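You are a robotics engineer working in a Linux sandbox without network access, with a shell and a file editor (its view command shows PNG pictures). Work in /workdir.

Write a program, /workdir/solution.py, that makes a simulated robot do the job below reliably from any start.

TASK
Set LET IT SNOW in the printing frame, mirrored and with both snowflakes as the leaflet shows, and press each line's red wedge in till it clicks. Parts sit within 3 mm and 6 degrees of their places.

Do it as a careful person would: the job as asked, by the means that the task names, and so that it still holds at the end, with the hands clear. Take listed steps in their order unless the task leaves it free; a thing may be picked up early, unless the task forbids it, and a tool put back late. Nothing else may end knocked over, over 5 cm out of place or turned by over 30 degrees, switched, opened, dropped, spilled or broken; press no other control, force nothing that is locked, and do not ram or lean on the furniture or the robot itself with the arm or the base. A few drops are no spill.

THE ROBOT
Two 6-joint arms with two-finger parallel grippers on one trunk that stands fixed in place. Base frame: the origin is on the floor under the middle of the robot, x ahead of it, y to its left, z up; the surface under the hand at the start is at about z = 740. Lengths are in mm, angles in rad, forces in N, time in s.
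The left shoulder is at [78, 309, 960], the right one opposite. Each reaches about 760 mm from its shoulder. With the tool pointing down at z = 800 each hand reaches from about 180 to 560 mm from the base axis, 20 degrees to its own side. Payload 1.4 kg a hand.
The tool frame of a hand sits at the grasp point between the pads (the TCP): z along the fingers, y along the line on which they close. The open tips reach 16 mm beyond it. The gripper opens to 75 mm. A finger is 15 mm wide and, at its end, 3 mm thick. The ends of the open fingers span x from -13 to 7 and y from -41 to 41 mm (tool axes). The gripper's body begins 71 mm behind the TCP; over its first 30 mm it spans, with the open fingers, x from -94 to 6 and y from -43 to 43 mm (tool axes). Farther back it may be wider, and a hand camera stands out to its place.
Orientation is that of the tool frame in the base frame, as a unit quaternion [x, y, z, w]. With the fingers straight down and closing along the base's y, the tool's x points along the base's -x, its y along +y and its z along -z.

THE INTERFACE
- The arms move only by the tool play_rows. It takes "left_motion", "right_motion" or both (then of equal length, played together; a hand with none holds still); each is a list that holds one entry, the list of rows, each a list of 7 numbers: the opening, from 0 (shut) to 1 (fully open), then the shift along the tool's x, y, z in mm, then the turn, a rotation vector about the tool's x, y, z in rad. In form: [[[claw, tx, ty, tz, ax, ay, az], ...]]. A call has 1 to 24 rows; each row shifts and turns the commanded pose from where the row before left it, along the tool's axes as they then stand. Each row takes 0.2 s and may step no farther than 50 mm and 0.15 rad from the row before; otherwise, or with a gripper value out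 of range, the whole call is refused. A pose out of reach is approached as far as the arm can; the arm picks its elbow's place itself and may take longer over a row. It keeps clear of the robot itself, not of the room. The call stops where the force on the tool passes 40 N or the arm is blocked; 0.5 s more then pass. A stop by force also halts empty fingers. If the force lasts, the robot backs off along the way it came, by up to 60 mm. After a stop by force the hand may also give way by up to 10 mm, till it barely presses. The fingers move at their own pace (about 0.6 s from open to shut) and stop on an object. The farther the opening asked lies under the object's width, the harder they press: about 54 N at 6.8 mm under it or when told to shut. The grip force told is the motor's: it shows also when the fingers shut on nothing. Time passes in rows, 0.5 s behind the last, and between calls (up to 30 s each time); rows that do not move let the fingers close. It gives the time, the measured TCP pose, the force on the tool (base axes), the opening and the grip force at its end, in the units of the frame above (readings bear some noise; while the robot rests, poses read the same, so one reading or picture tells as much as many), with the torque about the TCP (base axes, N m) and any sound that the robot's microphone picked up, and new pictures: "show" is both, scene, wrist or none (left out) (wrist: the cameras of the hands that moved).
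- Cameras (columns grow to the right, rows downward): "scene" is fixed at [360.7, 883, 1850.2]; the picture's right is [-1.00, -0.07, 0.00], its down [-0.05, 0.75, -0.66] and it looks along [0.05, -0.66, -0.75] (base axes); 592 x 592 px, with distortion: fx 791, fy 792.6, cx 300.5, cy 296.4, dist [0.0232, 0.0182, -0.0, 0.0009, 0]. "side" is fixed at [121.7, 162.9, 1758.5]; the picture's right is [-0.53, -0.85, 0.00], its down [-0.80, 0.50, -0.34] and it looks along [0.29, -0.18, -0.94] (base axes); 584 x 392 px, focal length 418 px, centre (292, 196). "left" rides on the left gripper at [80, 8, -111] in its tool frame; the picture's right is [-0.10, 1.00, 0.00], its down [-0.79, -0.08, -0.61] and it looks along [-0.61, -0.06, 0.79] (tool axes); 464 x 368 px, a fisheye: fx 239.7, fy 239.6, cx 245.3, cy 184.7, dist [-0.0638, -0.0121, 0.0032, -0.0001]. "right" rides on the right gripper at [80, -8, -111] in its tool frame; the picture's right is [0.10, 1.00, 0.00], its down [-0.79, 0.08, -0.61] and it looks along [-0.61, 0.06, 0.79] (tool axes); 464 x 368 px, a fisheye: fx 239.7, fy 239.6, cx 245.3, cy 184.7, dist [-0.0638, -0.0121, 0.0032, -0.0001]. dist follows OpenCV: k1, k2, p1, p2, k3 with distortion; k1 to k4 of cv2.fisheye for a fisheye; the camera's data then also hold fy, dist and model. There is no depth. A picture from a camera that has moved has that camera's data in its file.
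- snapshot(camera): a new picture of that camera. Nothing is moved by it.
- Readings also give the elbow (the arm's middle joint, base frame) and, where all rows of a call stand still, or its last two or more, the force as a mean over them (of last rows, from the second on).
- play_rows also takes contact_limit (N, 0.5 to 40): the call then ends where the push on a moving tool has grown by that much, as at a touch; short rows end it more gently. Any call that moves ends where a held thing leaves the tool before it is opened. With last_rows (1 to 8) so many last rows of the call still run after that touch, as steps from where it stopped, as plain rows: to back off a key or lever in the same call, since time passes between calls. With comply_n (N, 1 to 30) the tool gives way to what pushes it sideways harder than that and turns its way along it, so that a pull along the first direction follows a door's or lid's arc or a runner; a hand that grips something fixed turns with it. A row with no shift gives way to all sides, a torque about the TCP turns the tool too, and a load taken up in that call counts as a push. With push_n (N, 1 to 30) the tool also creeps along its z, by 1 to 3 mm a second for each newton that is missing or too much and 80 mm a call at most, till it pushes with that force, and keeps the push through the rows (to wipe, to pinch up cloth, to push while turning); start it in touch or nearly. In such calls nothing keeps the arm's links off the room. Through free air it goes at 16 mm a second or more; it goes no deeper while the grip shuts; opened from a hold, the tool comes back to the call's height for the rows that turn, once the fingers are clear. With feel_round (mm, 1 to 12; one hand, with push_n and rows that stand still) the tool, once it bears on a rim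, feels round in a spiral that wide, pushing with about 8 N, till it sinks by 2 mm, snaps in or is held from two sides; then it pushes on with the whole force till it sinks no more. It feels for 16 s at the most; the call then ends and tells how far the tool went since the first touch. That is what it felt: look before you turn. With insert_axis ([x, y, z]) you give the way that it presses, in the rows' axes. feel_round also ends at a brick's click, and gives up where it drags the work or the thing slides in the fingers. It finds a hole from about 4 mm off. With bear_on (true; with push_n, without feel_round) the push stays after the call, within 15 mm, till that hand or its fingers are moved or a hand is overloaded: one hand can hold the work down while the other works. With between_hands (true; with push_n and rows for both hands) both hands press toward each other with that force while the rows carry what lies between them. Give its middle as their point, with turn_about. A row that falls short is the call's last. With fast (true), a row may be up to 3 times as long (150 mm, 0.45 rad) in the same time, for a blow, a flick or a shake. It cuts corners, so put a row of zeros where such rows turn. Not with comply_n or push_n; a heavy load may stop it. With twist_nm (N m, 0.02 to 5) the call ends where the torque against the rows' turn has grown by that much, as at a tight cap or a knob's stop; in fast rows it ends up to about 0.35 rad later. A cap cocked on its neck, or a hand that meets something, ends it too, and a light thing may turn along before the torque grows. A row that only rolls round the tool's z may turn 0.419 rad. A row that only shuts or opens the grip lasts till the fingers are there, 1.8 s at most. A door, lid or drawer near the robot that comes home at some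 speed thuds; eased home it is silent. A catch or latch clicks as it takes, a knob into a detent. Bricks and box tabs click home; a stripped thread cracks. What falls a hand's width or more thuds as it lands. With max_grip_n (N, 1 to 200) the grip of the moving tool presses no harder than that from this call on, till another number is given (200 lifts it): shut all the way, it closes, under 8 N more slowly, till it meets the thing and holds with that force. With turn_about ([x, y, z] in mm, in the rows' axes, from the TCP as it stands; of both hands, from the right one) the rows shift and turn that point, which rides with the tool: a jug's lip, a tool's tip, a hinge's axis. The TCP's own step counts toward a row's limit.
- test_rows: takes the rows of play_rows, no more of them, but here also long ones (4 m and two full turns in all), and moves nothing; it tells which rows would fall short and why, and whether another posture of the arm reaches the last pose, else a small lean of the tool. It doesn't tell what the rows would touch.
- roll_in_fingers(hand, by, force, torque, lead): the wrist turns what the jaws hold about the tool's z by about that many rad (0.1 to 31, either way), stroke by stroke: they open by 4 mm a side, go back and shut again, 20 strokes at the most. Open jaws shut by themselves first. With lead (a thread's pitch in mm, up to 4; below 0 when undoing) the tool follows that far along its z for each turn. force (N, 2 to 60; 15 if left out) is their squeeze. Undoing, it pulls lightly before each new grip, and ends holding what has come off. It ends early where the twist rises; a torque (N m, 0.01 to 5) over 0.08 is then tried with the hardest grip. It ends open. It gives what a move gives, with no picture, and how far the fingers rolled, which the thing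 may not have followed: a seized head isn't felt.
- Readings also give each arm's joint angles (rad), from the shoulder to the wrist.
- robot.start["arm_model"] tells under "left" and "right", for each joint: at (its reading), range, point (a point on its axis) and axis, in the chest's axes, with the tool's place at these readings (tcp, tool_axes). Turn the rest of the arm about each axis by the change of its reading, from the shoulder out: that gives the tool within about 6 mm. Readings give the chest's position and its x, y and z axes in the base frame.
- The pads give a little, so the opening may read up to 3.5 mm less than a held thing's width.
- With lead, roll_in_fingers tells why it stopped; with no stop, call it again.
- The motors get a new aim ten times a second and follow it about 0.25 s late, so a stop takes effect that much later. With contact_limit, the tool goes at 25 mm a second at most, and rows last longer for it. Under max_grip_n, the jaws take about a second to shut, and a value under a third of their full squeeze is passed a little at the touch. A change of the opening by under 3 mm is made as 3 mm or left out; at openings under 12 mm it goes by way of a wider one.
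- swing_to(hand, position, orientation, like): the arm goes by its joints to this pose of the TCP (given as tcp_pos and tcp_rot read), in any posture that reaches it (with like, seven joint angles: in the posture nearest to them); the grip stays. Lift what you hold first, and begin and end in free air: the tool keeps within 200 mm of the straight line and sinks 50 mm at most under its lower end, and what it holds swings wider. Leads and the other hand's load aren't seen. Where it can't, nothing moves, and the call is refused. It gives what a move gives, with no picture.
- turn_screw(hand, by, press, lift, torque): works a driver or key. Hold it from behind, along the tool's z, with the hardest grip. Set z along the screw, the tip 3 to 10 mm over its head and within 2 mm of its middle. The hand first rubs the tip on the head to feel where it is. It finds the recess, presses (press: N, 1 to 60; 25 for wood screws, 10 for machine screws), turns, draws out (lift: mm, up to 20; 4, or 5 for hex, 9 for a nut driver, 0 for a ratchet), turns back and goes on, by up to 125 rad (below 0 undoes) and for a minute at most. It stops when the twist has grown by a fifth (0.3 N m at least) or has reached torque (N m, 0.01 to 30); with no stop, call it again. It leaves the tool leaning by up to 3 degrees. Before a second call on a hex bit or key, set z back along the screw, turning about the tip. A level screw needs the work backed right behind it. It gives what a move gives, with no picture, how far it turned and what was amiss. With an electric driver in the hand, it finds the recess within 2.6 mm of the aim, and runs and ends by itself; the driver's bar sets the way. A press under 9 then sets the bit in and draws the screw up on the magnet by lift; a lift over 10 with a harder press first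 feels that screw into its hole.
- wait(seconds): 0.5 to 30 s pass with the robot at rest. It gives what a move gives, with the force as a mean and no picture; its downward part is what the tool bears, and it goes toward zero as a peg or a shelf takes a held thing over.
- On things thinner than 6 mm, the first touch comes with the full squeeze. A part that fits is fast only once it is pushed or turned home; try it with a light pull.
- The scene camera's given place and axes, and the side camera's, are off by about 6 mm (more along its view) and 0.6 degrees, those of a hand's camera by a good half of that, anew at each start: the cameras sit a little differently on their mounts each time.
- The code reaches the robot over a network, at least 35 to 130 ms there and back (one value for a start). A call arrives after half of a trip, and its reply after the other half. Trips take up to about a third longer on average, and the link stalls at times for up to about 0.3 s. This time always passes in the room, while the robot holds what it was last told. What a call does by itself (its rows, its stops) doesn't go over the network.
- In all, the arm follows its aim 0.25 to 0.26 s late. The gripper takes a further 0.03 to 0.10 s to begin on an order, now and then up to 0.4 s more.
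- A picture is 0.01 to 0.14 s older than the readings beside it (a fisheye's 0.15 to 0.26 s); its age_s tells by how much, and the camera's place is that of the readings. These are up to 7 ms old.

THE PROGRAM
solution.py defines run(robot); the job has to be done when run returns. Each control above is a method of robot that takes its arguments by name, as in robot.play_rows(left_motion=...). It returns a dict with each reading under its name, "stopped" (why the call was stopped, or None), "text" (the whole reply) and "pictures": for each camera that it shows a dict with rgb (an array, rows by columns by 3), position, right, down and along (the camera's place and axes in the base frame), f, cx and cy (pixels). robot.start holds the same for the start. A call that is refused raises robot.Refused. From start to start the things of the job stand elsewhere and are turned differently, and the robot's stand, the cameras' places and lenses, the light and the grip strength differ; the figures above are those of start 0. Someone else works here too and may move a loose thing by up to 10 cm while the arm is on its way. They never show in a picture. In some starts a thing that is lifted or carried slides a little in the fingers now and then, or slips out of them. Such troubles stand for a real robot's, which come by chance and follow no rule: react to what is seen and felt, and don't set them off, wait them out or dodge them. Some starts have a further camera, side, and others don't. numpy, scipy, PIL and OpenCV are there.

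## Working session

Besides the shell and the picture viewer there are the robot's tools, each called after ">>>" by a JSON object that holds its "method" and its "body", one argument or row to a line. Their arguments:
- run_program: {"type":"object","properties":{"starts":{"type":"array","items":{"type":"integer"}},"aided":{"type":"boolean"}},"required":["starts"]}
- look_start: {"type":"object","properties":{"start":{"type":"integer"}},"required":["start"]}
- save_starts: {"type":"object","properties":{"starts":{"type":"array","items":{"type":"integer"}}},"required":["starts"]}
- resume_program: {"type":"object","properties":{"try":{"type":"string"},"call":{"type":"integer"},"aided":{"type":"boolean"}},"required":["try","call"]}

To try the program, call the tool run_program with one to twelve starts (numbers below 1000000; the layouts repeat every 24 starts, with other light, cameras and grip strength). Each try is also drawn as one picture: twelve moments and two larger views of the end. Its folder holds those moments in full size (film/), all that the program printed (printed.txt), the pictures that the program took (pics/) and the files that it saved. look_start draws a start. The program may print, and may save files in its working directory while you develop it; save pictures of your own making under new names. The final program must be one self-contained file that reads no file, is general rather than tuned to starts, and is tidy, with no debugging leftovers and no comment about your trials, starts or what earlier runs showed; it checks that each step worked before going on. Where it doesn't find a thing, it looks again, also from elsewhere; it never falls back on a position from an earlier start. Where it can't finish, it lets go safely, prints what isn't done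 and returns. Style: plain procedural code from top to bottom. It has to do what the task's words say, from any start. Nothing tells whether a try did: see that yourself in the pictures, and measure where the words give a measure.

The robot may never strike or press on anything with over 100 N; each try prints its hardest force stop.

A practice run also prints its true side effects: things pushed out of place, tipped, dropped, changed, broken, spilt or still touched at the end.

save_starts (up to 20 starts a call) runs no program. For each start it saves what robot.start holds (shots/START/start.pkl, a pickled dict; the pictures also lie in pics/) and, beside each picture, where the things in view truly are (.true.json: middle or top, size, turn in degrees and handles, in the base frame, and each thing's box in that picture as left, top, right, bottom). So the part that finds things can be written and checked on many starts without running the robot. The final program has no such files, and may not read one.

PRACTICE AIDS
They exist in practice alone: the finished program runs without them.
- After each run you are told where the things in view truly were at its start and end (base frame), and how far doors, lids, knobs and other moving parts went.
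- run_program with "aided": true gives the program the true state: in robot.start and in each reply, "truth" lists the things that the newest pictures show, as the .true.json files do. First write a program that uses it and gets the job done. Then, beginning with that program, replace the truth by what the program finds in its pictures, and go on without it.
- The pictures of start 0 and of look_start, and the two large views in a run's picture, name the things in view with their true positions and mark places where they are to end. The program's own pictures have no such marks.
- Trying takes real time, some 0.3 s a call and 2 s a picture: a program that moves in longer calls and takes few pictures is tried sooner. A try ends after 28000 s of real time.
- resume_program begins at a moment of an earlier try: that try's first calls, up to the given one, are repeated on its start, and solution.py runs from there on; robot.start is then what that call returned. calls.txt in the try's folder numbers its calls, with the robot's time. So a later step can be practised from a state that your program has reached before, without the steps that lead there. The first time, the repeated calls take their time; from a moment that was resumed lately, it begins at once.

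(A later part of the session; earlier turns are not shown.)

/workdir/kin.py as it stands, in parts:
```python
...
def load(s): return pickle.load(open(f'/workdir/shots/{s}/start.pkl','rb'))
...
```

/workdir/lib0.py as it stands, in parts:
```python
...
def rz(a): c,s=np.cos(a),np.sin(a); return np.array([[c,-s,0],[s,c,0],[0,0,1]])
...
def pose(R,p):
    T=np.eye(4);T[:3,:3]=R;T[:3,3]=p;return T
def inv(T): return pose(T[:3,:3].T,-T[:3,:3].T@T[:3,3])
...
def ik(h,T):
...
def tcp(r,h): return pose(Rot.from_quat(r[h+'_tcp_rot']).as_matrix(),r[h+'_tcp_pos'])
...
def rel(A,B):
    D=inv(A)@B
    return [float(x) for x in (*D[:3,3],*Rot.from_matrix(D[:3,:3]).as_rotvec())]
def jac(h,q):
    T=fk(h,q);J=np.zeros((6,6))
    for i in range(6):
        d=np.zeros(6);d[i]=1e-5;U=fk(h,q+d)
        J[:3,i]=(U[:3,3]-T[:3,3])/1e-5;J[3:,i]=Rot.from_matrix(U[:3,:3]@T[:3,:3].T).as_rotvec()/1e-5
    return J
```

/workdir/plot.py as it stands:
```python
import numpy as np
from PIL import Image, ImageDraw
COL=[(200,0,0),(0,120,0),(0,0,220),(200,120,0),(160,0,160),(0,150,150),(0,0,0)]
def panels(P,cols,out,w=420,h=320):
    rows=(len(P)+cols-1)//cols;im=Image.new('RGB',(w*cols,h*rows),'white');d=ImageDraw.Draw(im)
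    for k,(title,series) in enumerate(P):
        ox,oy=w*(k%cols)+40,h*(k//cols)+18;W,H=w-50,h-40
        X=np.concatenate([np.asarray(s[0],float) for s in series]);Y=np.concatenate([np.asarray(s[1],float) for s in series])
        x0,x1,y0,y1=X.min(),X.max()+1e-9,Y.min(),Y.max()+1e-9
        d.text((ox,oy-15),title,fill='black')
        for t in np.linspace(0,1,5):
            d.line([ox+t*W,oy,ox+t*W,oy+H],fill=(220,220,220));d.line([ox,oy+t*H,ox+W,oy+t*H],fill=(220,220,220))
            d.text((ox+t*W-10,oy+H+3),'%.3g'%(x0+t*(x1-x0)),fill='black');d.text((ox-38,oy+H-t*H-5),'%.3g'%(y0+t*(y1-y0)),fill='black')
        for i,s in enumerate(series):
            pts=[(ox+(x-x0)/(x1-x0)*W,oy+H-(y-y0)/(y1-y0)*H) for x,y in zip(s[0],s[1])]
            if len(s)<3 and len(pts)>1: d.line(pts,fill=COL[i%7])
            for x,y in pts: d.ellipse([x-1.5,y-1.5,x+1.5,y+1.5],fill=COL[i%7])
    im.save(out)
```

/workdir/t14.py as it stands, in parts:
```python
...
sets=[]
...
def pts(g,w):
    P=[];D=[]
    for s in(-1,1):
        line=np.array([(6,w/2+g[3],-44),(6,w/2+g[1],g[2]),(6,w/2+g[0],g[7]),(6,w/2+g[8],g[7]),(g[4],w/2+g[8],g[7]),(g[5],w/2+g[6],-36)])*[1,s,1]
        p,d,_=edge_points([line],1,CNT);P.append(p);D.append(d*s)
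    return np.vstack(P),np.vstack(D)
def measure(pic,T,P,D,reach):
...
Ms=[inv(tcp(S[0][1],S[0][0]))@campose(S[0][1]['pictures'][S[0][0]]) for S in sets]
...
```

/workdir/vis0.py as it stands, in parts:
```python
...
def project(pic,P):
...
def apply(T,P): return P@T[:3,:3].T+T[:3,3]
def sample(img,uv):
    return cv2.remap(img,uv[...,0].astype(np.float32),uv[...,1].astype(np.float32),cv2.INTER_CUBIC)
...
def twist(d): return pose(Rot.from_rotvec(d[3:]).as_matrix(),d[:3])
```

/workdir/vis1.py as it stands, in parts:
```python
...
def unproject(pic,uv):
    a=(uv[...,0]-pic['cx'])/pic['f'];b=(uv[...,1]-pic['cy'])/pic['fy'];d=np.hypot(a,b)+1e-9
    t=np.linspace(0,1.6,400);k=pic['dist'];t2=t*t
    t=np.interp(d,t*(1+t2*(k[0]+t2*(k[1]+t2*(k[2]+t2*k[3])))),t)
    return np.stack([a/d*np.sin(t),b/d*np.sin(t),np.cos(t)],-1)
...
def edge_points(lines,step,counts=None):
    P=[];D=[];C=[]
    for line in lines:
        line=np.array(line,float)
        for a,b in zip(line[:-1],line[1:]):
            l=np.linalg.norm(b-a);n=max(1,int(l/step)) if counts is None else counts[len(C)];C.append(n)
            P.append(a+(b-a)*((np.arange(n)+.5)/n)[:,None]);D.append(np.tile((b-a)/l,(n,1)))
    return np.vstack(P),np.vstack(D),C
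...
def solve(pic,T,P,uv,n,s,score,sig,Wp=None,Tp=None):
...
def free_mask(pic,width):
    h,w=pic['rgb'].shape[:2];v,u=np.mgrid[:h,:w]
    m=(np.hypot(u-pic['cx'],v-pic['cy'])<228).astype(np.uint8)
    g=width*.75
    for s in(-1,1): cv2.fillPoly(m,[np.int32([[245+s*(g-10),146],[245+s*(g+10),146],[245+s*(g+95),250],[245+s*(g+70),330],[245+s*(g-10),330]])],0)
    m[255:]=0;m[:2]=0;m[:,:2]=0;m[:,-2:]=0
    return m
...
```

View /workdir/v/a.png

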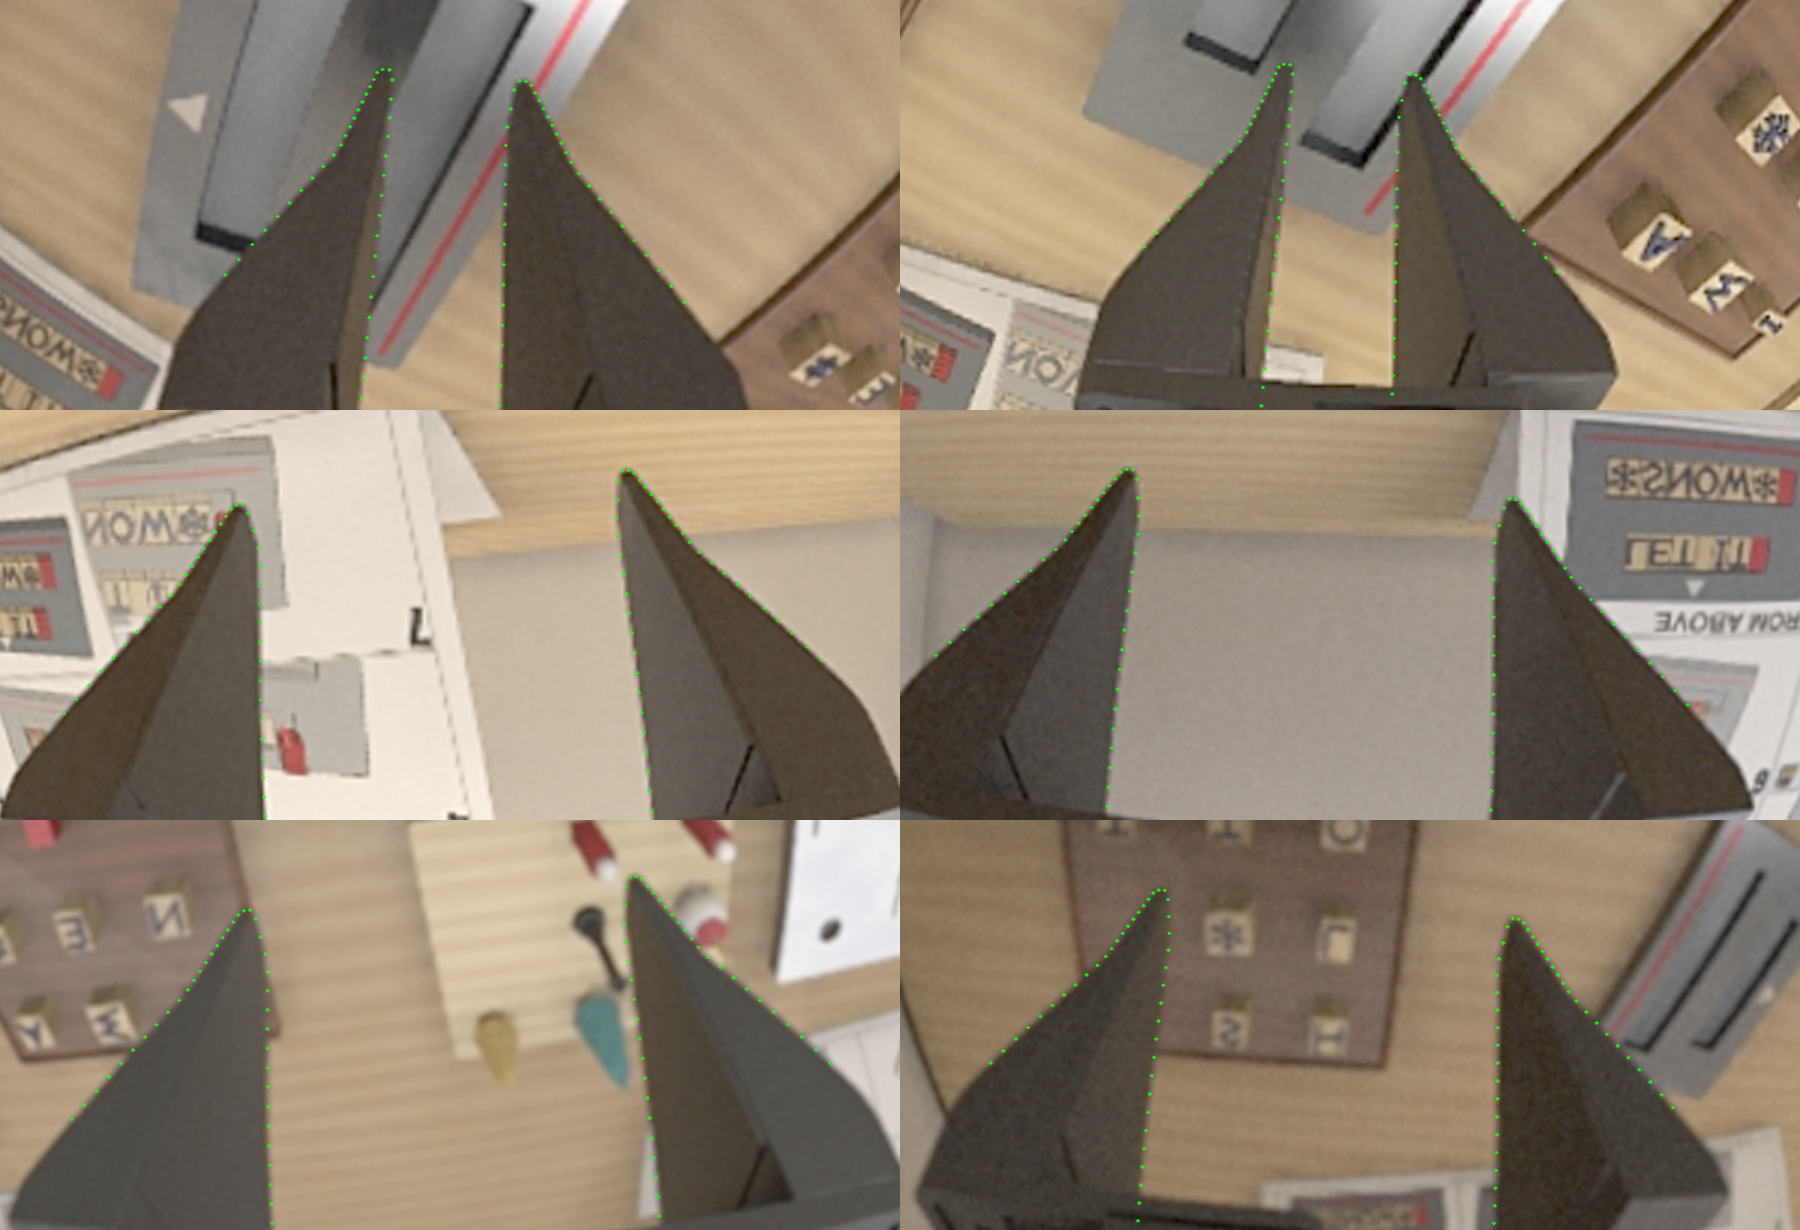

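```bash
cd /workdir; cat > vis2.py <<'E'
from vis1 import *
import functools
WIDTH={'L':16,'E':17,'T':18,'I':12,'S':18,'N':19,'O':20,'W':26,'H':19,'A':20,'*':22,' ':13,'#':14}
GL=dict(m=3.3,h=8.5,t=3.0,e=3.0,w1=5,w2=3,s1=5.3,s2=5.5,s3=2.5,s4=8.3,s5=2,s6=5.2,s7=5.8,s8=4.5,s9=2.5,f1=9.3,f2=5.5,f3=3.3,f4=.8,ft=1.7,a1=3,body=19.5,rel=3.5,oa=6.8,ob=8.5)
def strokes(k,g):
    a,b=WIDTH[k]/2-g['m'],g['h']
    if k=='*':
        f2,f3=g['f2'],g['f3'];arm=[[(0,0),(0,g['f1'])],[(-f3*np.sin(g['f4']),f2+f3*np.cos(g['f4'])),(0,f2),(f3*np.sin(g['f4']),f2+f3*np.cos(g['f4']))]]
        return [np.array(s)@rz(i*np.pi/3)[:2,:2] for i in range(6) for s in arm]
    half=[(-g['s1'],g['s2']),(-g['s3'],g['s4']),(g['s5'],g['s4']),(g['s6'],g['s7']),(g['s8'],g['s9'])]
    return {'L':[[(a,b),(a,-b),(-a,-b)]],'E':[[(-a,b),(a,b),(a,-b),(-a,-b)],[(a,0),(-g['e'],0)]],'T':[[(-a,b),(a,b)],[(0,b),(0,-b)]],
      'I':[[(-a,b),(a,b)],[(0,b),(0,-b)],[(-a,-b),(a,-b)]],'N':[[(-a,b),(-a,-b),(a,b),(a,-b)]],'H':[[(-a,b),(-a,-b)],[(a,b),(a,-b)],[(-a,0),(a,0)]],
      'W':[[(-a,b),(-g['w1'],-b),(0,g['w2']),(g['w1'],-b),(a,b)]],'A':[[(-a,-b),(0,b),(a,-b)],[(-a*.65,-g['a1']),(a*.65,-g['a1'])]],
      'O':[[(g['oa']*np.cos(t),g['ob']*np.sin(t)) for t in np.linspace(0,2*np.pi,25)]],'S':[half+[(-x,-y) for x,y in half[::-1]]]}.get(k,[])
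def glyph(k,g=GL):
    m=np.zeros((641,641),np.uint8)
    for s in strokes(k,g): cv2.polylines(m,[np.int32(np.array(s)*320+320*16)],False,1,int(round(20*(g['ft'] if k=='*' else g['t']))),cv2.LINE_8,4)
    return m
MASK={k:glyph(k) for k in WIDTH}
def block_labels(o,d,k,g=GL,mask=None):
    half=(WIDTH[k]/2,12);near=[];far=[]
    for i,(lo,hi) in enumerate(((-half[0],half[0]),(-12,12),(-g['body'],0))):
        a,b=(lo-o[i])/d[i],(hi-o[i])/d[i];near.append(np.minimum(a,b));far.append(np.maximum(a,b))
    t=np.maximum(np.maximum(near[0],near[1]),near[2]);lab=np.where(t==near[2],3,np.where(t==near[1],2,1))*(t<np.minimum(np.minimum(far[0],far[1]),far[2]))
    if k not in ' #':
        mask=MASK[k] if mask is None else mask;sx,sy=d[0]/d[2]*20,d[1]/d[2]*20
        for j in range(5):
            z=np.float32(g['rel']*j/4-o[2])
            lab[cv2.remap(mask,sx*z+np.float32(o[0]*20+320),sy*z+np.float32(o[1]*20+320),cv2.INTER_NEAREST)>0]=4+j//4
    return lab,t
def corners(k): return np.array([(x*WIDTH[k]/2,y*12,z) for x in(-1,1) for y in(-1,1) for z in(-19.5,2)])
def patch(pic,T,k,free,margin=7):
    uv=project(pic,apply(T,corners(k)));h,w=free.shape
    (u0,v0),(u1,v1)=np.clip(np.int32(uv.min(0)-margin),0,[w,h]),np.clip(np.int32(uv.max(0)+margin+1),0,[w,h])
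    if min(u1-u0,v1-v0)<12: return None
    V,U=np.mgrid[3*v0:3*v1,3*u0:3*u1];rays=unproject(pic,(np.stack([U,V],-1)-1)/3).astype(np.float32)
    return dict(rays=np.ascontiguousarray(rays.transpose(2,0,1)),img=pic['rgb'][v0:v1,u0:u1].astype(np.float32),free=free[v0:v1,u0:u1]>0,at=(u0,v0))
def explain(pa,T,k,blur,g=GL,mask=None,use=None):
    C=inv(T).astype(np.float32);o=C[:3,3];d=np.tensordot(C[:3,:3],pa['rays'],1);h,w=pa['free'].shape
    lab,t=block_labels(o,d,k,g,mask)
    cover=np.stack([cv2.GaussianBlur(cv2.resize((lab==i).astype(np.float32),(w,h),interpolation=cv2.INTER_AREA),(0,0),blur) for i in range(6)],-1)
    if use is None: use=(cv2.dilate((cover[...,0]<.5).astype(np.uint8),np.ones((7,7),np.uint8))>0)&pa['free']
    v,u=np.mgrid[-1:1:h*1j,-1:1:w*1j].astype(np.float32)
    shade=[(0,u),(0,v),(0,u*v),(0,u*u),(0,v*v),(3,u),(3,v),(1,v),(2,u)]
    B=np.dstack([cover]+[cover[...,i]*s for i,s in shade]);A=B[use];I=pa['img'][use];wt=np.ones(len(I),np.float32)
    for _ in range(2):
        col=np.linalg.solve(A.T@(A*wt[:,None])+np.diag([.01]*6+[.5]*9),A.T@(I*wt[:,None]));res=I-A@col;e=(res**2).sum(1);wt=1/(1+e/(9*np.median(e)+1))
    P=np.clip(o+d[:,1::3,1::3][:,use].T*t[1::3,1::3][use][:,None],[-WIDTH[k]/2,-12,-19.5],[WIDTH[k]/2,12,0]);P[:,2]+=3*(cover[use][:,4:].sum(1)>.1)
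    grad=[np.gradient(cover,axis=a)[use]@col[:6] for a in(1,0)]
    return dict(res=res,wt=wt,P=P,grad=grad,use=use,col=col,cover=cover,model=B@col,miss=np.mean(e)/I.var(0).sum())
def fit_block(pic,T,k,free,prior,blur=.8,its=8,g=GL,mask=None):
    T0=T;pa=patch(pic,T,k,free)
    if pa is None: return None
    for it in range(its):
        x=explain(pa,T,k,blur,g,mask)
        if x['use'].sum()<100: return None
        u=project(pic,apply(T,x['P']));F=np.stack([(project(pic,apply(T@twist(np.eye(6)[i]*1e-3),x['P']))-u)/1e-3 for i in range(6)],-1)
        J=-(x['grad'][0][:,:,None]*F[:,None,0]+x['grad'][1][:,:,None]*F[:,None,1]).reshape(-1,6);w=np.repeat(x['wt'],3);r=x['res'].ravel()
        w=w/(np.average(r*r,weights=w)*12);H=J.T@(J*w[:,None])
        step=np.linalg.solve(H+prior,J.T@(w*r)-prior@np.array(rel(T0,T)));T=T@twist(step)
        if it>1 and np.abs(step*[1,1,1,15,15,15]).max()<.03: break
    return T,H,x,pa
def finger_points(w):
    line=np.array([(6,w/2+20.5,-44),(6,w/2+7.5,-12.85),(6,w/2+2.7,13.8),(6,w/2,13.8),(-7.4,w/2,13.8),(-49.2,w/2+1.9,-36)])
    out=[edge_points([line*[1,s,1]],1,[10,10,2,3,16])[:2] for s in(-1,1)]
    return np.vstack([o[0] for o in out]),np.vstack([-out[0][1],out[1][1]])
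E
cat > t15.py <<'E'
from vis2 import *
from PIL import Image
import time
np.set_printoptions(precision=2,suppress=True,linewidth=170)
V=pickle.load(open('v/trayviews.pkl','rb'))
B={'right':[('L',454,-167,-98),('O',391,-161,-97),('S',513,-229,82),('T',380,-273,-95),('T',385,-217,-93),('*',449,-223,-93),('H',518,-173,-94),('#',507,-285,-96)],
'left':[('E',420,280,75),('I',496,319,-11),('N',433,334,-106),('W',483,265,-13),('*',407,225,-105),('A',470,210,-104),(' ',345,240,-101),('#',358,295,-104)]}
prior=np.diag(1/np.array([5,5,3,.02,.02,.1])**2);ims=[];keep=[];t0=time.time()
for h in B:
  for k,x,y,a in B[h]:
    T=pose(rz(np.radians(a)),[x,y,763.5]);out=[]
    for hh,pic,C,Cr in V:
        if hh!=h or np.linalg.norm(C[:3,3]-Cr[:3,3])>20: continue
        u=project(pic,apply(inv(C),T[:3,3]))
        if not(50<u[0]<410 and 30<u[1]<130): continue
        free=free_mask(pic,75);F=fit_block(pic,inv(C)@T,k,free,prior,2,6)
        F=fit_block(pic,F[0],k,free,prior,.6,10);d=np.array(rel(T,C@F[0]));d[3:]*=57.3;out.append(np.r_[d,F[2]['miss']]);keep.append((k,pic,F[0],F[2]['miss']))
        if len(out)in(2,4):
            X=F[2];im=np.hstack([F[3]['img'],X['model']*X['use'][...,None]]);ims.append(cv2.resize(np.clip(im*1.2,0,255).astype(np.uint8),(440,220),interpolation=cv2.INTER_CUBIC))
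    out=np.array(out);print(k,len(out),np.median(out,0),out.std(0))
print((time.time()-t0)/len(keep));pickle.dump(keep,open('v/blockfits.pkl','wb'))
ims+=[ims[0]*0]*8
Image.fromarray(np.vstack([np.hstack(ims[i*4:i*4+4]) for i in range(8)])).save('v/a.png')
E
python t15.py
```

```text
L 5 [ 1.36  1.33  4.32 -0.78  1.   -0.43  0.09] [4.05 2.3  4.29 1.17 1.22 1.12 0.04]
O 4 [-0.75 -0.34  3.83  0.61  0.3  -0.7   0.09] [1.33 2.16 2.19 1.67 0.64 0.57 0.05]
S 6 [-0.65 -0.14  1.54 -0.1  -1.   -0.38  0.11] [0.62 2.57 2.04 1.22 0.86 1.04 0.2 ]
T 2 [-1.39 -1.12  1.16  4.03 -2.88 -0.54  0.07] [0.98 0.31 1.72 4.49 0.89 0.65 0.01]
T 5 [-0.62  0.45  2.87  0.96  1.46 -0.34  0.06] [1.16 2.19 1.41 1.66 3.2  0.36 0.  ]
* 7 [-0.16 -0.52  2.32  0.19  0.81 -0.45  0.12] [1.06 1.57 3.24 2.63 1.58 1.86 0.22]
H 4 [ 0.03 -0.08  1.37 -0.87 -1.37 -1.57  0.11] [0.6  2.18 2.22 0.92 1.17 0.52 0.03]
# 6 [ 0.58 -0.54  0.78  0.67 -1.87 -0.01  0.05] [1.   4.1  2.63 1.47 2.02 2.33 0.03]
E 7 [-0.31  0.63  2.13  1.55  0.2  -0.88  0.11] [1.22 1.47 0.93 1.8  3.76 0.56 0.02]
I 3 [-0.04  0.46  0.78 -0.82  1.44  0.3   0.09] [1.9  2.2  2.84 0.83 0.87 0.69 0.01]
N 5 [-1.19 -1.01  4.23 -0.82  0.97 -0.46  0.11] [1.87 2.05 2.94 3.19 1.01 0.86 0.05]
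W 4 [-0.47 -1.09  1.69  0.21 -1.44  0.06  0.1 ] [1.02 0.96 1.32 0.66 1.8  0.26 0.01]
* 5 [-0.1  -1.84  2.09  0.55  0.07 -0.72  0.11] [1.64 0.71 0.96 0.59 0.35 0.37 0.02]
A 3 [ 1.23 -3.1   5.63 -2.24 -1.71  1.9   0.09] [0.95 0.89 0.52 0.27 0.94 0.31 0.01]
  3 [-0.32 -2.37  0.95  0.25 -1.31 -0.27  0.03] [1.07 0.8  1.51 1.38 0.96 0.82 0.  ]
# 5 [ 0.18 -2.08  3.05 -1.82  1.58  0.54  0.03] [1.12 2.66 1.27 2.45 3.2  0.57 0.  ]
0.054302946941272634
```

View /workdir/v/a.png

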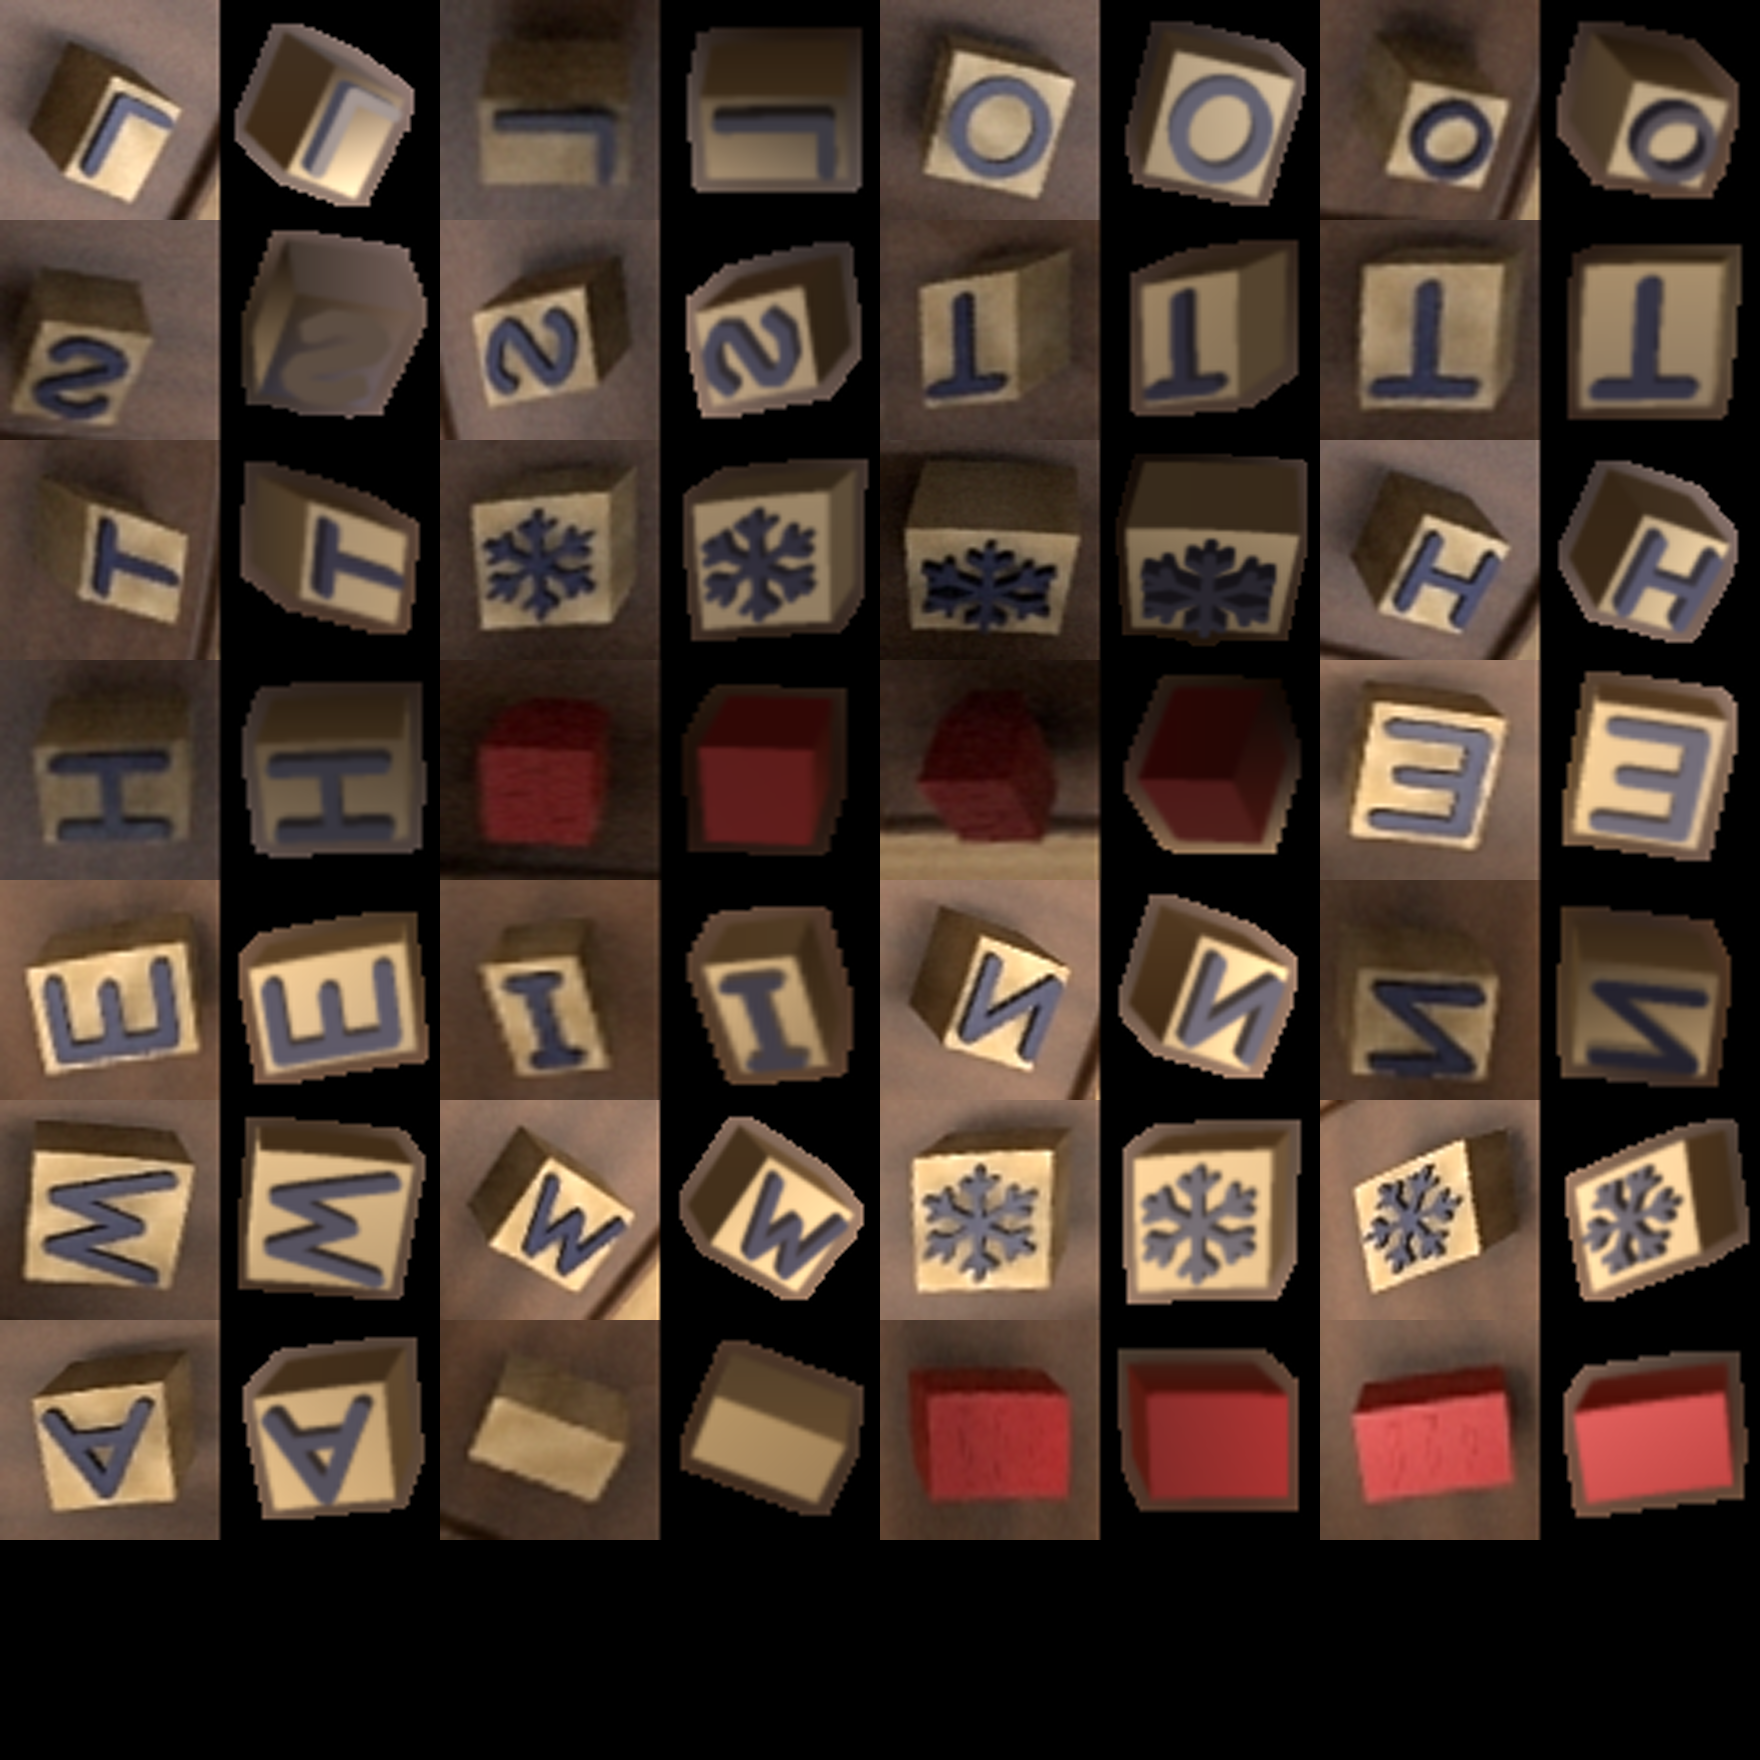

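```bash
cd /workdir; cat >> t14.py <<'E'
from plot import panels
pl=[];mounts={}
from scipy.special import erf
for i in range(4,52):
    h,r=sets[i][0];pic=r['pictures'][h];P,D=pts(g,75);uv,n,k=measure(pic,inv(Ms[i]@twist(X[i])),P,D,1)
    mounts[((i-4)//2,h)]=X[i]
    sel=np.r_[1:9,29:40,42:50,70:81];s=np.arange(-24,25)/4
    I=sample(pic['rgb'].astype(np.float32).mean(2),uv[sel,None]+s[:,None]*n[sel,None]);lo,hi=I[:,:6].mean(1,keepdims=True),I[:,-6:].mean(1,keepdims=True)
    E=np.median(((I-lo)/(hi-lo))[(hi-lo)[:,0]>25],0)
    f=lambda p:(1+p[1])*.5*(1+erf((s-p[3])/p[0]/2**.5))-p[1]*.5*(1+erf((s-p[3])/np.hypot(p[0],p[2])/2**.5))
    o=least_squares(lambda p:np.r_[f(p)-E,.03*(p[2]-1.3)],[.8,.3,1.3,0]);print((i-4)//2,h[0],o.x,round(o.cost**.5,3),end=' | ' if i%3 else '\n')
    if i<20: pl.append((f'{(i-4)//2} {h}',[(s,E),(s,f(o.x))]))
panels(pl,4,'v/a.png');pickle.dump(mounts,open('v/mounts.pkl','wb'))
E
python t14.py | tail -18
```

```text
 0.09 0.11 0.1  0.08 0.13 0.08 0.1  0.09 0.06 0.12 0.1  0.14 0.12 0.1  0.12 0.09 0.1  0.14 0.09]
[ 2.7   0.46 12.26] [ 0.39  0.31 11.47] [2.97 2.43 3.96]
0 l [ 0.71  1.15  0.78 -0.01] 0.047 | 0 r [ 0.71  0.52  1.48 -0.04] 0.058 | 1 l [ 0.88  1.44  0.81 -0.02] 0.027
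1 r [ 0.69  0.68  1.14 -0.03] 0.036 | 2 l [ 0.85  1.1   0.95 -0.01] 0.039 | 2 r [ 0.89  1.14  0.97 -0.03] 0.027
3 l [1.13 0.69 1.22 0.01] 0.028 | 3 r [1.14 0.6  1.13 0.06] 0.03 | 4 l [0.96 1.13 0.95 0.  ] 0.021
4 r [ 1.17  1.53  0.96 -0.02] 0.049 | 5 l [0.95 0.5  1.21 0.  ] 0.03 | 5 r [ 1.01  1.01  0.99 -0.  ] 0.025
6 l [0.83 0.76 1.16 0.03] 0.038 | 6 r [ 0.93  1.04  1.   -0.01] 0.025 | 7 l [1.05 0.74 1.05 0.06] 0.032
7 r [1.09 0.82 1.13 0.01] 0.024 | 8 l [ 0.83  0.84  1.12 -0.04] 0.038 | 8 r [0.77 1.75 0.72 0.01] 0.032
9 l [0.94 0.52 1.18 0.02] 0.029 | 9 r [0.9  1.18 0.95 0.01] 0.039 | 10 l [ 0.81  0.6   1.83 -0.07] 0.139
10 r [1.07 0.67 1.11 0.04] 0.022 | 11 l [1.15 0.58 1.11 0.06] 0.035 | 11 r [0.83 2.47 0.62 0.01] 0.044
12 l [0.95 0.49 1.13 0.04] 0.049 | 12 r [0.9  0.72 0.97 0.02] 0.027 | 13 l [1.18 0.69 1.18 0.05] 0.037
13 r [1.08 1.02 1.01 0.02] 0.027 | 14 l [ 0.83  0.99  0.92 -0.01] 0.032 | 14 r [ 0.85  0.89  1.03 -0.01] 0.022
15 l [0.94 0.68 1.03 0.02] 0.037 | 15 r [ 0.87  1.18  0.96 -0.04] 0.038 | 16 l [0.83 0.59 1.12 0.02] 0.03
16 r [1.27 0.72 1.14 0.07] 0.027 | 17 l [ 0.93  0.9   1.04 -0.01] 0.022 | 17 r [1.1  0.51 1.18 0.01] 0.024
18 l [ 0.87  1.04  0.9  -0.01] 0.031 | 18 r [ 0.96  1.49  0.83 -0.02] 0.038 | 19 l [0.99 1.18 0.94 0.  ] 0.029
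19 r [ 0.7   0.8   1.08 -0.02] 0.044 | 20 l [1.17 0.42 1.21 0.08] 0.037 | 20 r [1.02 0.66 1.02 0.03] 0.045
21 l [ 0.74  1.85  0.67 -0.05] 0.051 | 21 r [1.15 0.61 1.16 0.02] 0.023 | 22 l [ 0.73  0.41  1.52 -0.01] 0.033
22 r [ 0.9   1.86  0.67 -0.01] 0.058 | 23 l [ 1.01  1.36  0.88 -0.01] 0.033 | 23 r [ 0.81  0.78  1.11 -0.02] 0.03
```

View /workdir/v/a.png

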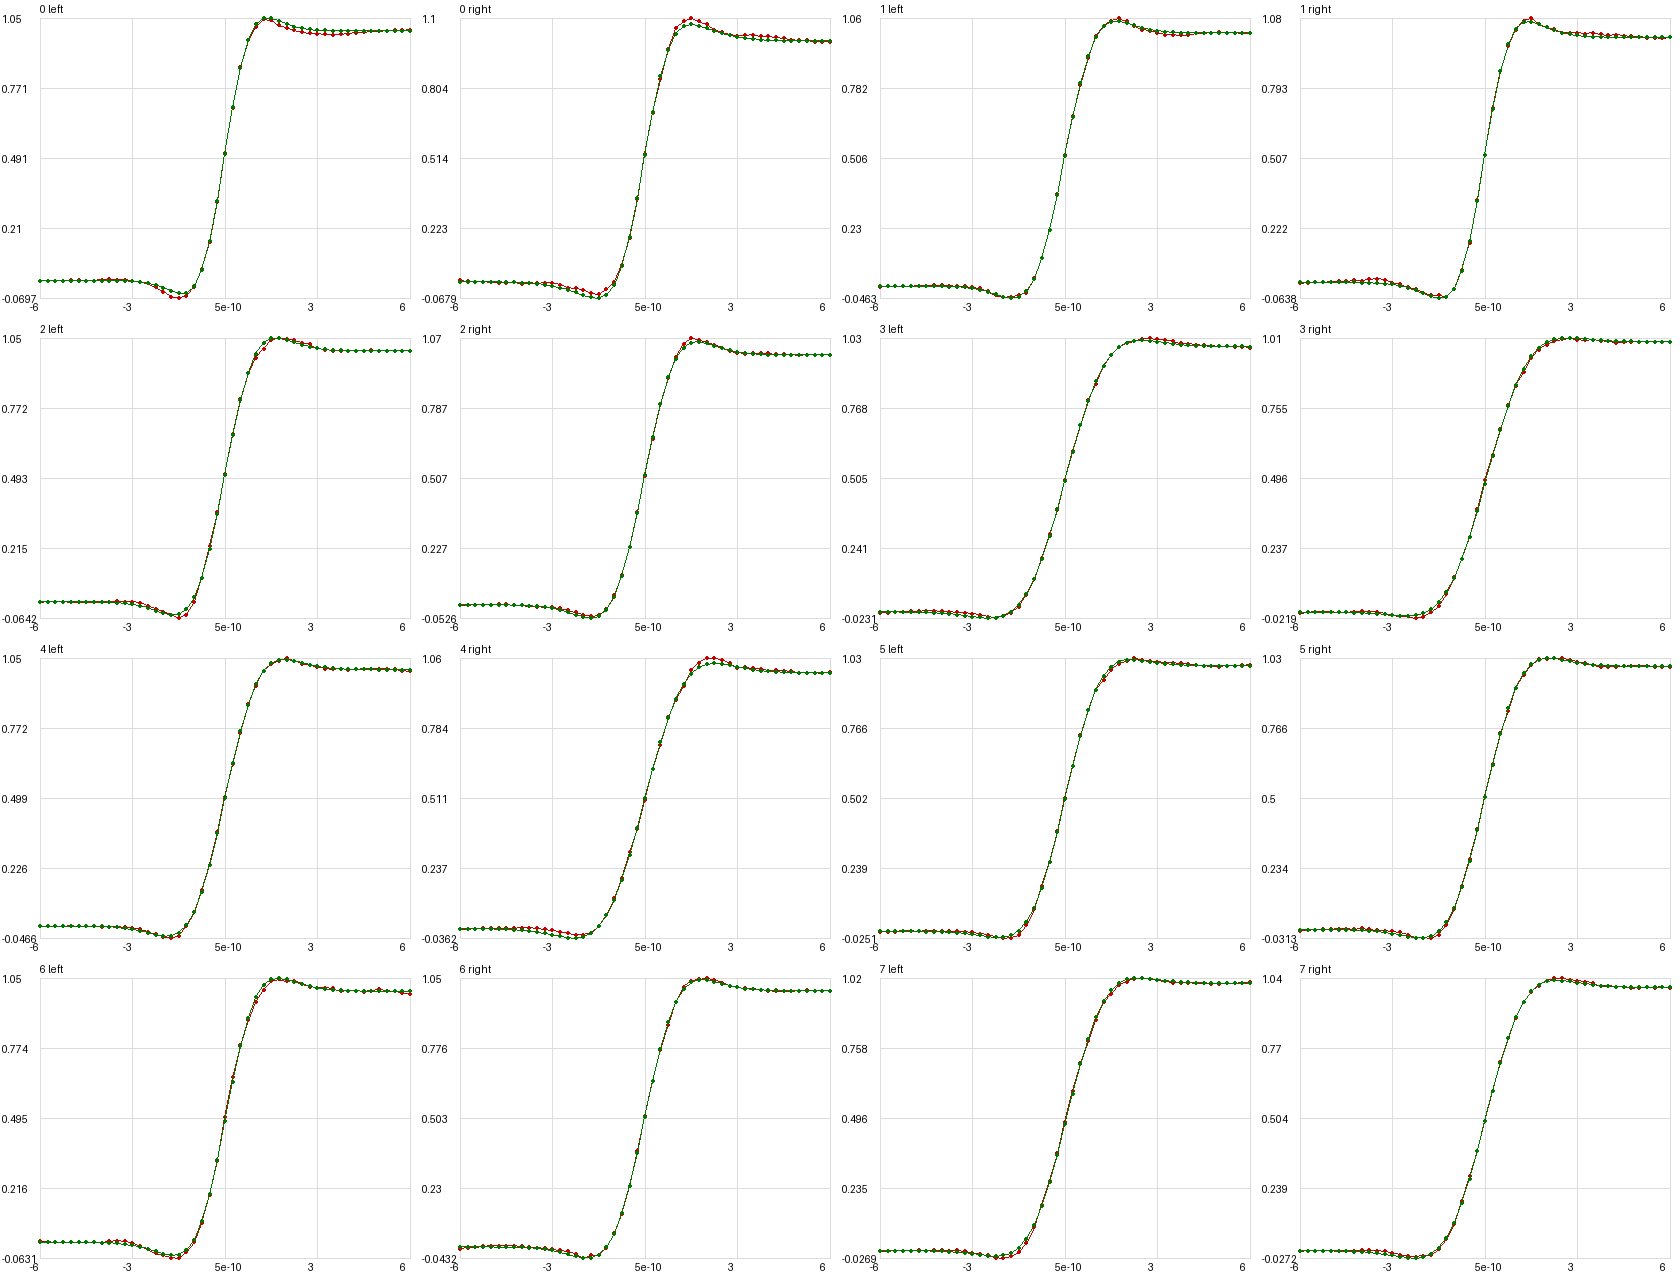

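```bash
cd /workdir; python - <<'E'
s=open('vis2.py').read()
s=s.replace("""    cover=np.stack([cv2.GaussianBlur(cv2.resize((lab==i).astype(np.float32),(w,h),interpolation=cv2.INTER_AREA),(0,0),blur) for i in range(6)],-1)
""","""    cover=cv2.GaussianBlur(np.dstack([cv2.resize((lab==i).astype(np.float32),(w,h),interpolation=cv2.INTER_AREA) for i in range(6)]),(0,0),blur)
    cover=1.75*cover-.75*cv2.GaussianBlur(cover,(0,0),1.1)
""")
open('vis2.py','w').write(s)
E
cat > t16.py <<'E'
from vis2 import *
import vis2
np.set_printoptions(precision=2,suppress=True,linewidth=170)
K=[list(e) for e in pickle.load(open('v/blockfits.pkl','rb')) if e[3]<.16 and e[0]!='#']
prior=np.diag(1/np.array([5,5,5,.05,.05,.1])**2);g=dict(GL);names=list(g);blur=.75
step={n:(.05 if n=='f4' else .2) for n in names}
for it in range(5):
    masks={k:glyph(k,g) for k in WIDTH};H=np.eye(len(names)+1)*1;b=np.zeros(len(names)+1);ms=[]
    alt=[]
    for n in names:
        alt.append([(gg,{k:glyph(k,gg) for k in WIDTH}) for gg in ({**g,n:g[n]+step[n]},{**g,n:g[n]-step[n]})])
    for e in K:
        k,pic,T,_=e;free=free_mask(pic,75);T,_,x,pa=fit_block(pic,T,k,free,prior,blur,4,g,masks[k]);e[2]=T;ms.append(x['miss'])
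        R=lambda T=T,g=g,m=masks[k],bl=blur:explain(pa,T,k,bl,g,m,x['use'])['res'].ravel()
        cols=[]
        for n,a in zip(names,alt):
            if n in('body','rel') or (a[0][1][k]!=masks[k]).any(): cols.append((R(g=a[0][0],m=a[0][1][k])-R(g=a[1][0],m=a[1][1][k]))/2/step[n])
            else: cols.append(np.zeros(x['res'].size))
        cols.append((R(bl=blur+.05)-R(bl=blur-.05))/.1)
        for d in np.diag([.2,.2,.2,.015,.015,.015]): cols.append((R(T=T@twist(d))-R(T=T@twist(-d)))/2/d.sum())
        J=np.stack(cols,1);r=x['res'].ravel();w=np.repeat(x['wt'],3)/np.mean(r*r)/12;A=J.T@(J*w[:,None]);c=-J.T@(w*r);A[-6:,-6:]+=prior*4
        S=A[:-6,-6:]@np.linalg.inv(A[-6:,-6:]);H+=A[:-6,:-6]-S@A[-6:,:-6];b+=c[:-6]-S@c[-6:]
    d=np.linalg.solve(H,b)*1.2
    for n,v in zip(names,d): g[n]=round(float(g[n]+v),3)
    blur+=d[-1];print(np.mean(ms),blur,g)
E
time python t16.py
```

```text
0.09523709898491785 0.788365215415181 {'m': 3.173, 'h': 8.27, 't': 2.976, 'e': 3.069, 'w1': 4.964, 'w2': 3.689, 's1': 5.178, 's2': 5.552, 's3': 2.935, 's4': 8.05, 's5': 1.64, 's6': 5.157, 's7': 5.3, 's8': 4.514, 's9': 2.745, 'f1': 9.256, 'f2': 5.201, 'f3': 3.25, 'f4': 0.783, 'ft': 1.769, 'a1': 2.891, 'body': 19.966, 'rel': 2.936, 'oa': 6.888, 'ob': 8.151}
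0.06900472785914281 0.777758114745241 {'m': 3.124, 'h': 8.177, 't': 2.968, 'e': 3.102, 'w1': 4.924, 'w2': 4.224, 's1': 5.144, 's2': 5.507, 's3': 3.153, 's4': 7.978, 's5': 1.281, 's6': 5.205, 's7': 5.169, 's8': 4.596, 's9': 2.833, 'f1': 9.247, 'f2': 5.077, 'f3': 3.197, 'f4': 0.79, 'ft': 1.764, 'a1': 2.825, 'body': 20.314, 'rel': 2.564, 'oa': 6.941, 'ob': 8.023}
0.06117024271383418 0.7607122110494522 {'m': 3.109, 'h': 8.109, 't': 2.968, 'e': 3.056, 'w1': 4.929, 'w2': 4.36, 's1': 5.14, 's2': 5.5, 's3': 3.249, 's4': 7.932, 's5': 1.249, 's6': 5.187, 's7': 5.18, 's8': 4.687, 's9': 2.886, 'f1': 9.237, 'f2': 5.022, 'f3': 3.185, 'f4': 0.798, 'ft': 1.742, 'a1': 2.855, 'body': 20.4, 'rel': 2.396, 'oa': 6.919, 'ob': 8.005}
0.05852858694553952 0.7499011770738979 {'m': 3.103, 'h': 8.097, 't': 2.964, 'e': 3.06, 'w1': 4.917, 'w2': 4.408, 's1': 5.145, 's2': 5.485, 's3': 3.299, 's4': 7.917, 's5': 1.16, 's6': 5.158, 's7': 5.172, 's8': 4.767, 's9': 2.926, 'f1': 9.214, 'f2': 4.952, 'f3': 3.214, 'f4': 0.787, 'ft': 1.713, 'a1': 2.844, 'body': 20.406, 'rel': 2.324, 'oa': 6.916, 'ob': 7.998}
0.057974890437311376 0.7443828829181011 {'m': 3.103, 'h': 8.077, 't': 2.953, 'e': 3.065, 'w1': 4.92, 'w2': 4.428, 's1': 5.135, 's2': 5.46, 's3': 3.334, 's4': 7.932, 's5': 1.113, 's6': 5.121, 's7': 5.211, 's8': 4.86, 's9': 2.968, 'f1': 9.212, 'f2': 4.908, 'f3': 3.239, 'f4': 0.774, 'ft': 1.731, 'a1': 2.831, 'body': 20.36, 'rel': 2.293, 'oa': 6.92, 'ob': 7.997}
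real	0m20.878s
user	0m38.311s
sys	0m0.354s
```

```bash
cd /workdir; cat > t17.py <<'E'
from lib0 import *
from plot import panels
np.set_printoptions(precision=2,suppress=True,linewidth=170)
pl=[]
for f in['runs/005_start6/log.pkl','runs/006_start3/log.pkl']:
    L=pickle.load(open(f,'rb'));E=[];Tq=[]
    for e in L:
        h,r=e[1],e[3]
        if h!='right': continue
        q=ik(h,tcp(r,h));c=ik(h,e[2])
        if c is None: continue
        J=jac(h,q);tau=J[:3].T@np.array(r[h+'_force'])/1000+J[3:].T@np.array(r[h+'_moment'])
        E.append(c-q);Tq.append(tau)
    E,Tq=np.array(E),np.array(Tq)
    for j in range(6):
        p=np.polyfit(E[:,j],Tq[:,j],1);print(f,j,p,np.std(Tq[:,j]-np.polyval(p,E[:,j])));o=np.argsort(E[:,j]);pl.append((f'j{j}',[(E[o,j]*1000,Tq[o,j])]))
panels(pl,6,'v/a.png')
print(L[5][3]['text']);print(L[5][3].keys())
E
python t17.py
```

```text
runs/005_start6/log.pkl 0 [-13.35  -0.01] 0.23767739145490274
runs/005_start6/log.pkl 1 [4.43 0.12] 0.41094456987924805
runs/005_start6/log.pkl 2 [-28.89   0.4 ] 0.5615052505715505
runs/005_start6/log.pkl 3 [5.32 0.13] 0.5118921751181944
runs/005_start6/log.pkl 4 [-1.75  0.02] 0.08960872240807871
runs/005_start6/log.pkl 5 [-1.57 -0.  ] 0.04232006637482751
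runs/006_start3/log.pkl 0 [-9.45 -0.03] 0.18137537419730676
runs/006_start3/log.pkl 1 [-2.06 -0.01] 0.33760326969100435
runs/006_start3/log.pkl 2 [-22.68   0.12] 0.47106465057518954
runs/006_start3/log.pkl 3 [-12.73  -0.11] 0.3643269834802928
runs/006_start3/log.pkl 4 [-1.78 -0.02] 0.0864139656859456
runs/006_start3/log.pkl 5 [-2.23  0.  ] 0.04082302892669288
clock: 21.5
left_tcp_pos: [278.2, 381.4, 929.2]
left_tcp_rot: [-0.166, 0.986, 0.005, -0.011]
left_force: [2.1, 1.0, 1.7]
left_moment: [-0.01, 0.02, -0.02]
left_width: 75.1
left_gripper_force: 0.1
left_joint angles: [-0.346, 0.059, 0.0, 1.972, 1.131, 1.585, -0.01]
left_elbow: [93.1, 312.0, 1224.1]
right_tcp_pos: [433.4, -83.7, 836.0]
right_tcp_rot: [-0.219, 0.976, -0.006, -0.014]
right_force: [-1.7, -1.5, -0.3]
right_moment: [-0.02, 0.02, 0.02]
right_width: 75.1
right_gripper_force: 0.0
right_joint angles: [0.518, 0.941, 0.0, 1.033, 1.199, 1.574, 0.077]
right_elbow: [263.0, -183.9, 1116.1]
right joints allow a turn about the tool's z of: [1.92, -2.094]
chest position: [-0.2, -0.0, 960.1]
chest axes: [[1.0, 0.0, 0.0], [0.0, 1.0, 0.0], [0.0, 0.0, 1.0]]
dict_keys(['stopped', 'text', 'clock', 'left_tcp_pos', 'left_tcp_rot', 'left_force', 'left_moment', 'left_width', 'left_gripper_force', 'left_joint angles', 'left_elbow', 'right_tcp_pos', 'right_tcp_rot', 'right_force', 'right_moment', 'right_width', 'right_gripper_force', 'right_joint angles', 'right_elbow', "right joints allow a turn about the tool's z of", 'chest position', 'chest axes', 'pictures'])
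```

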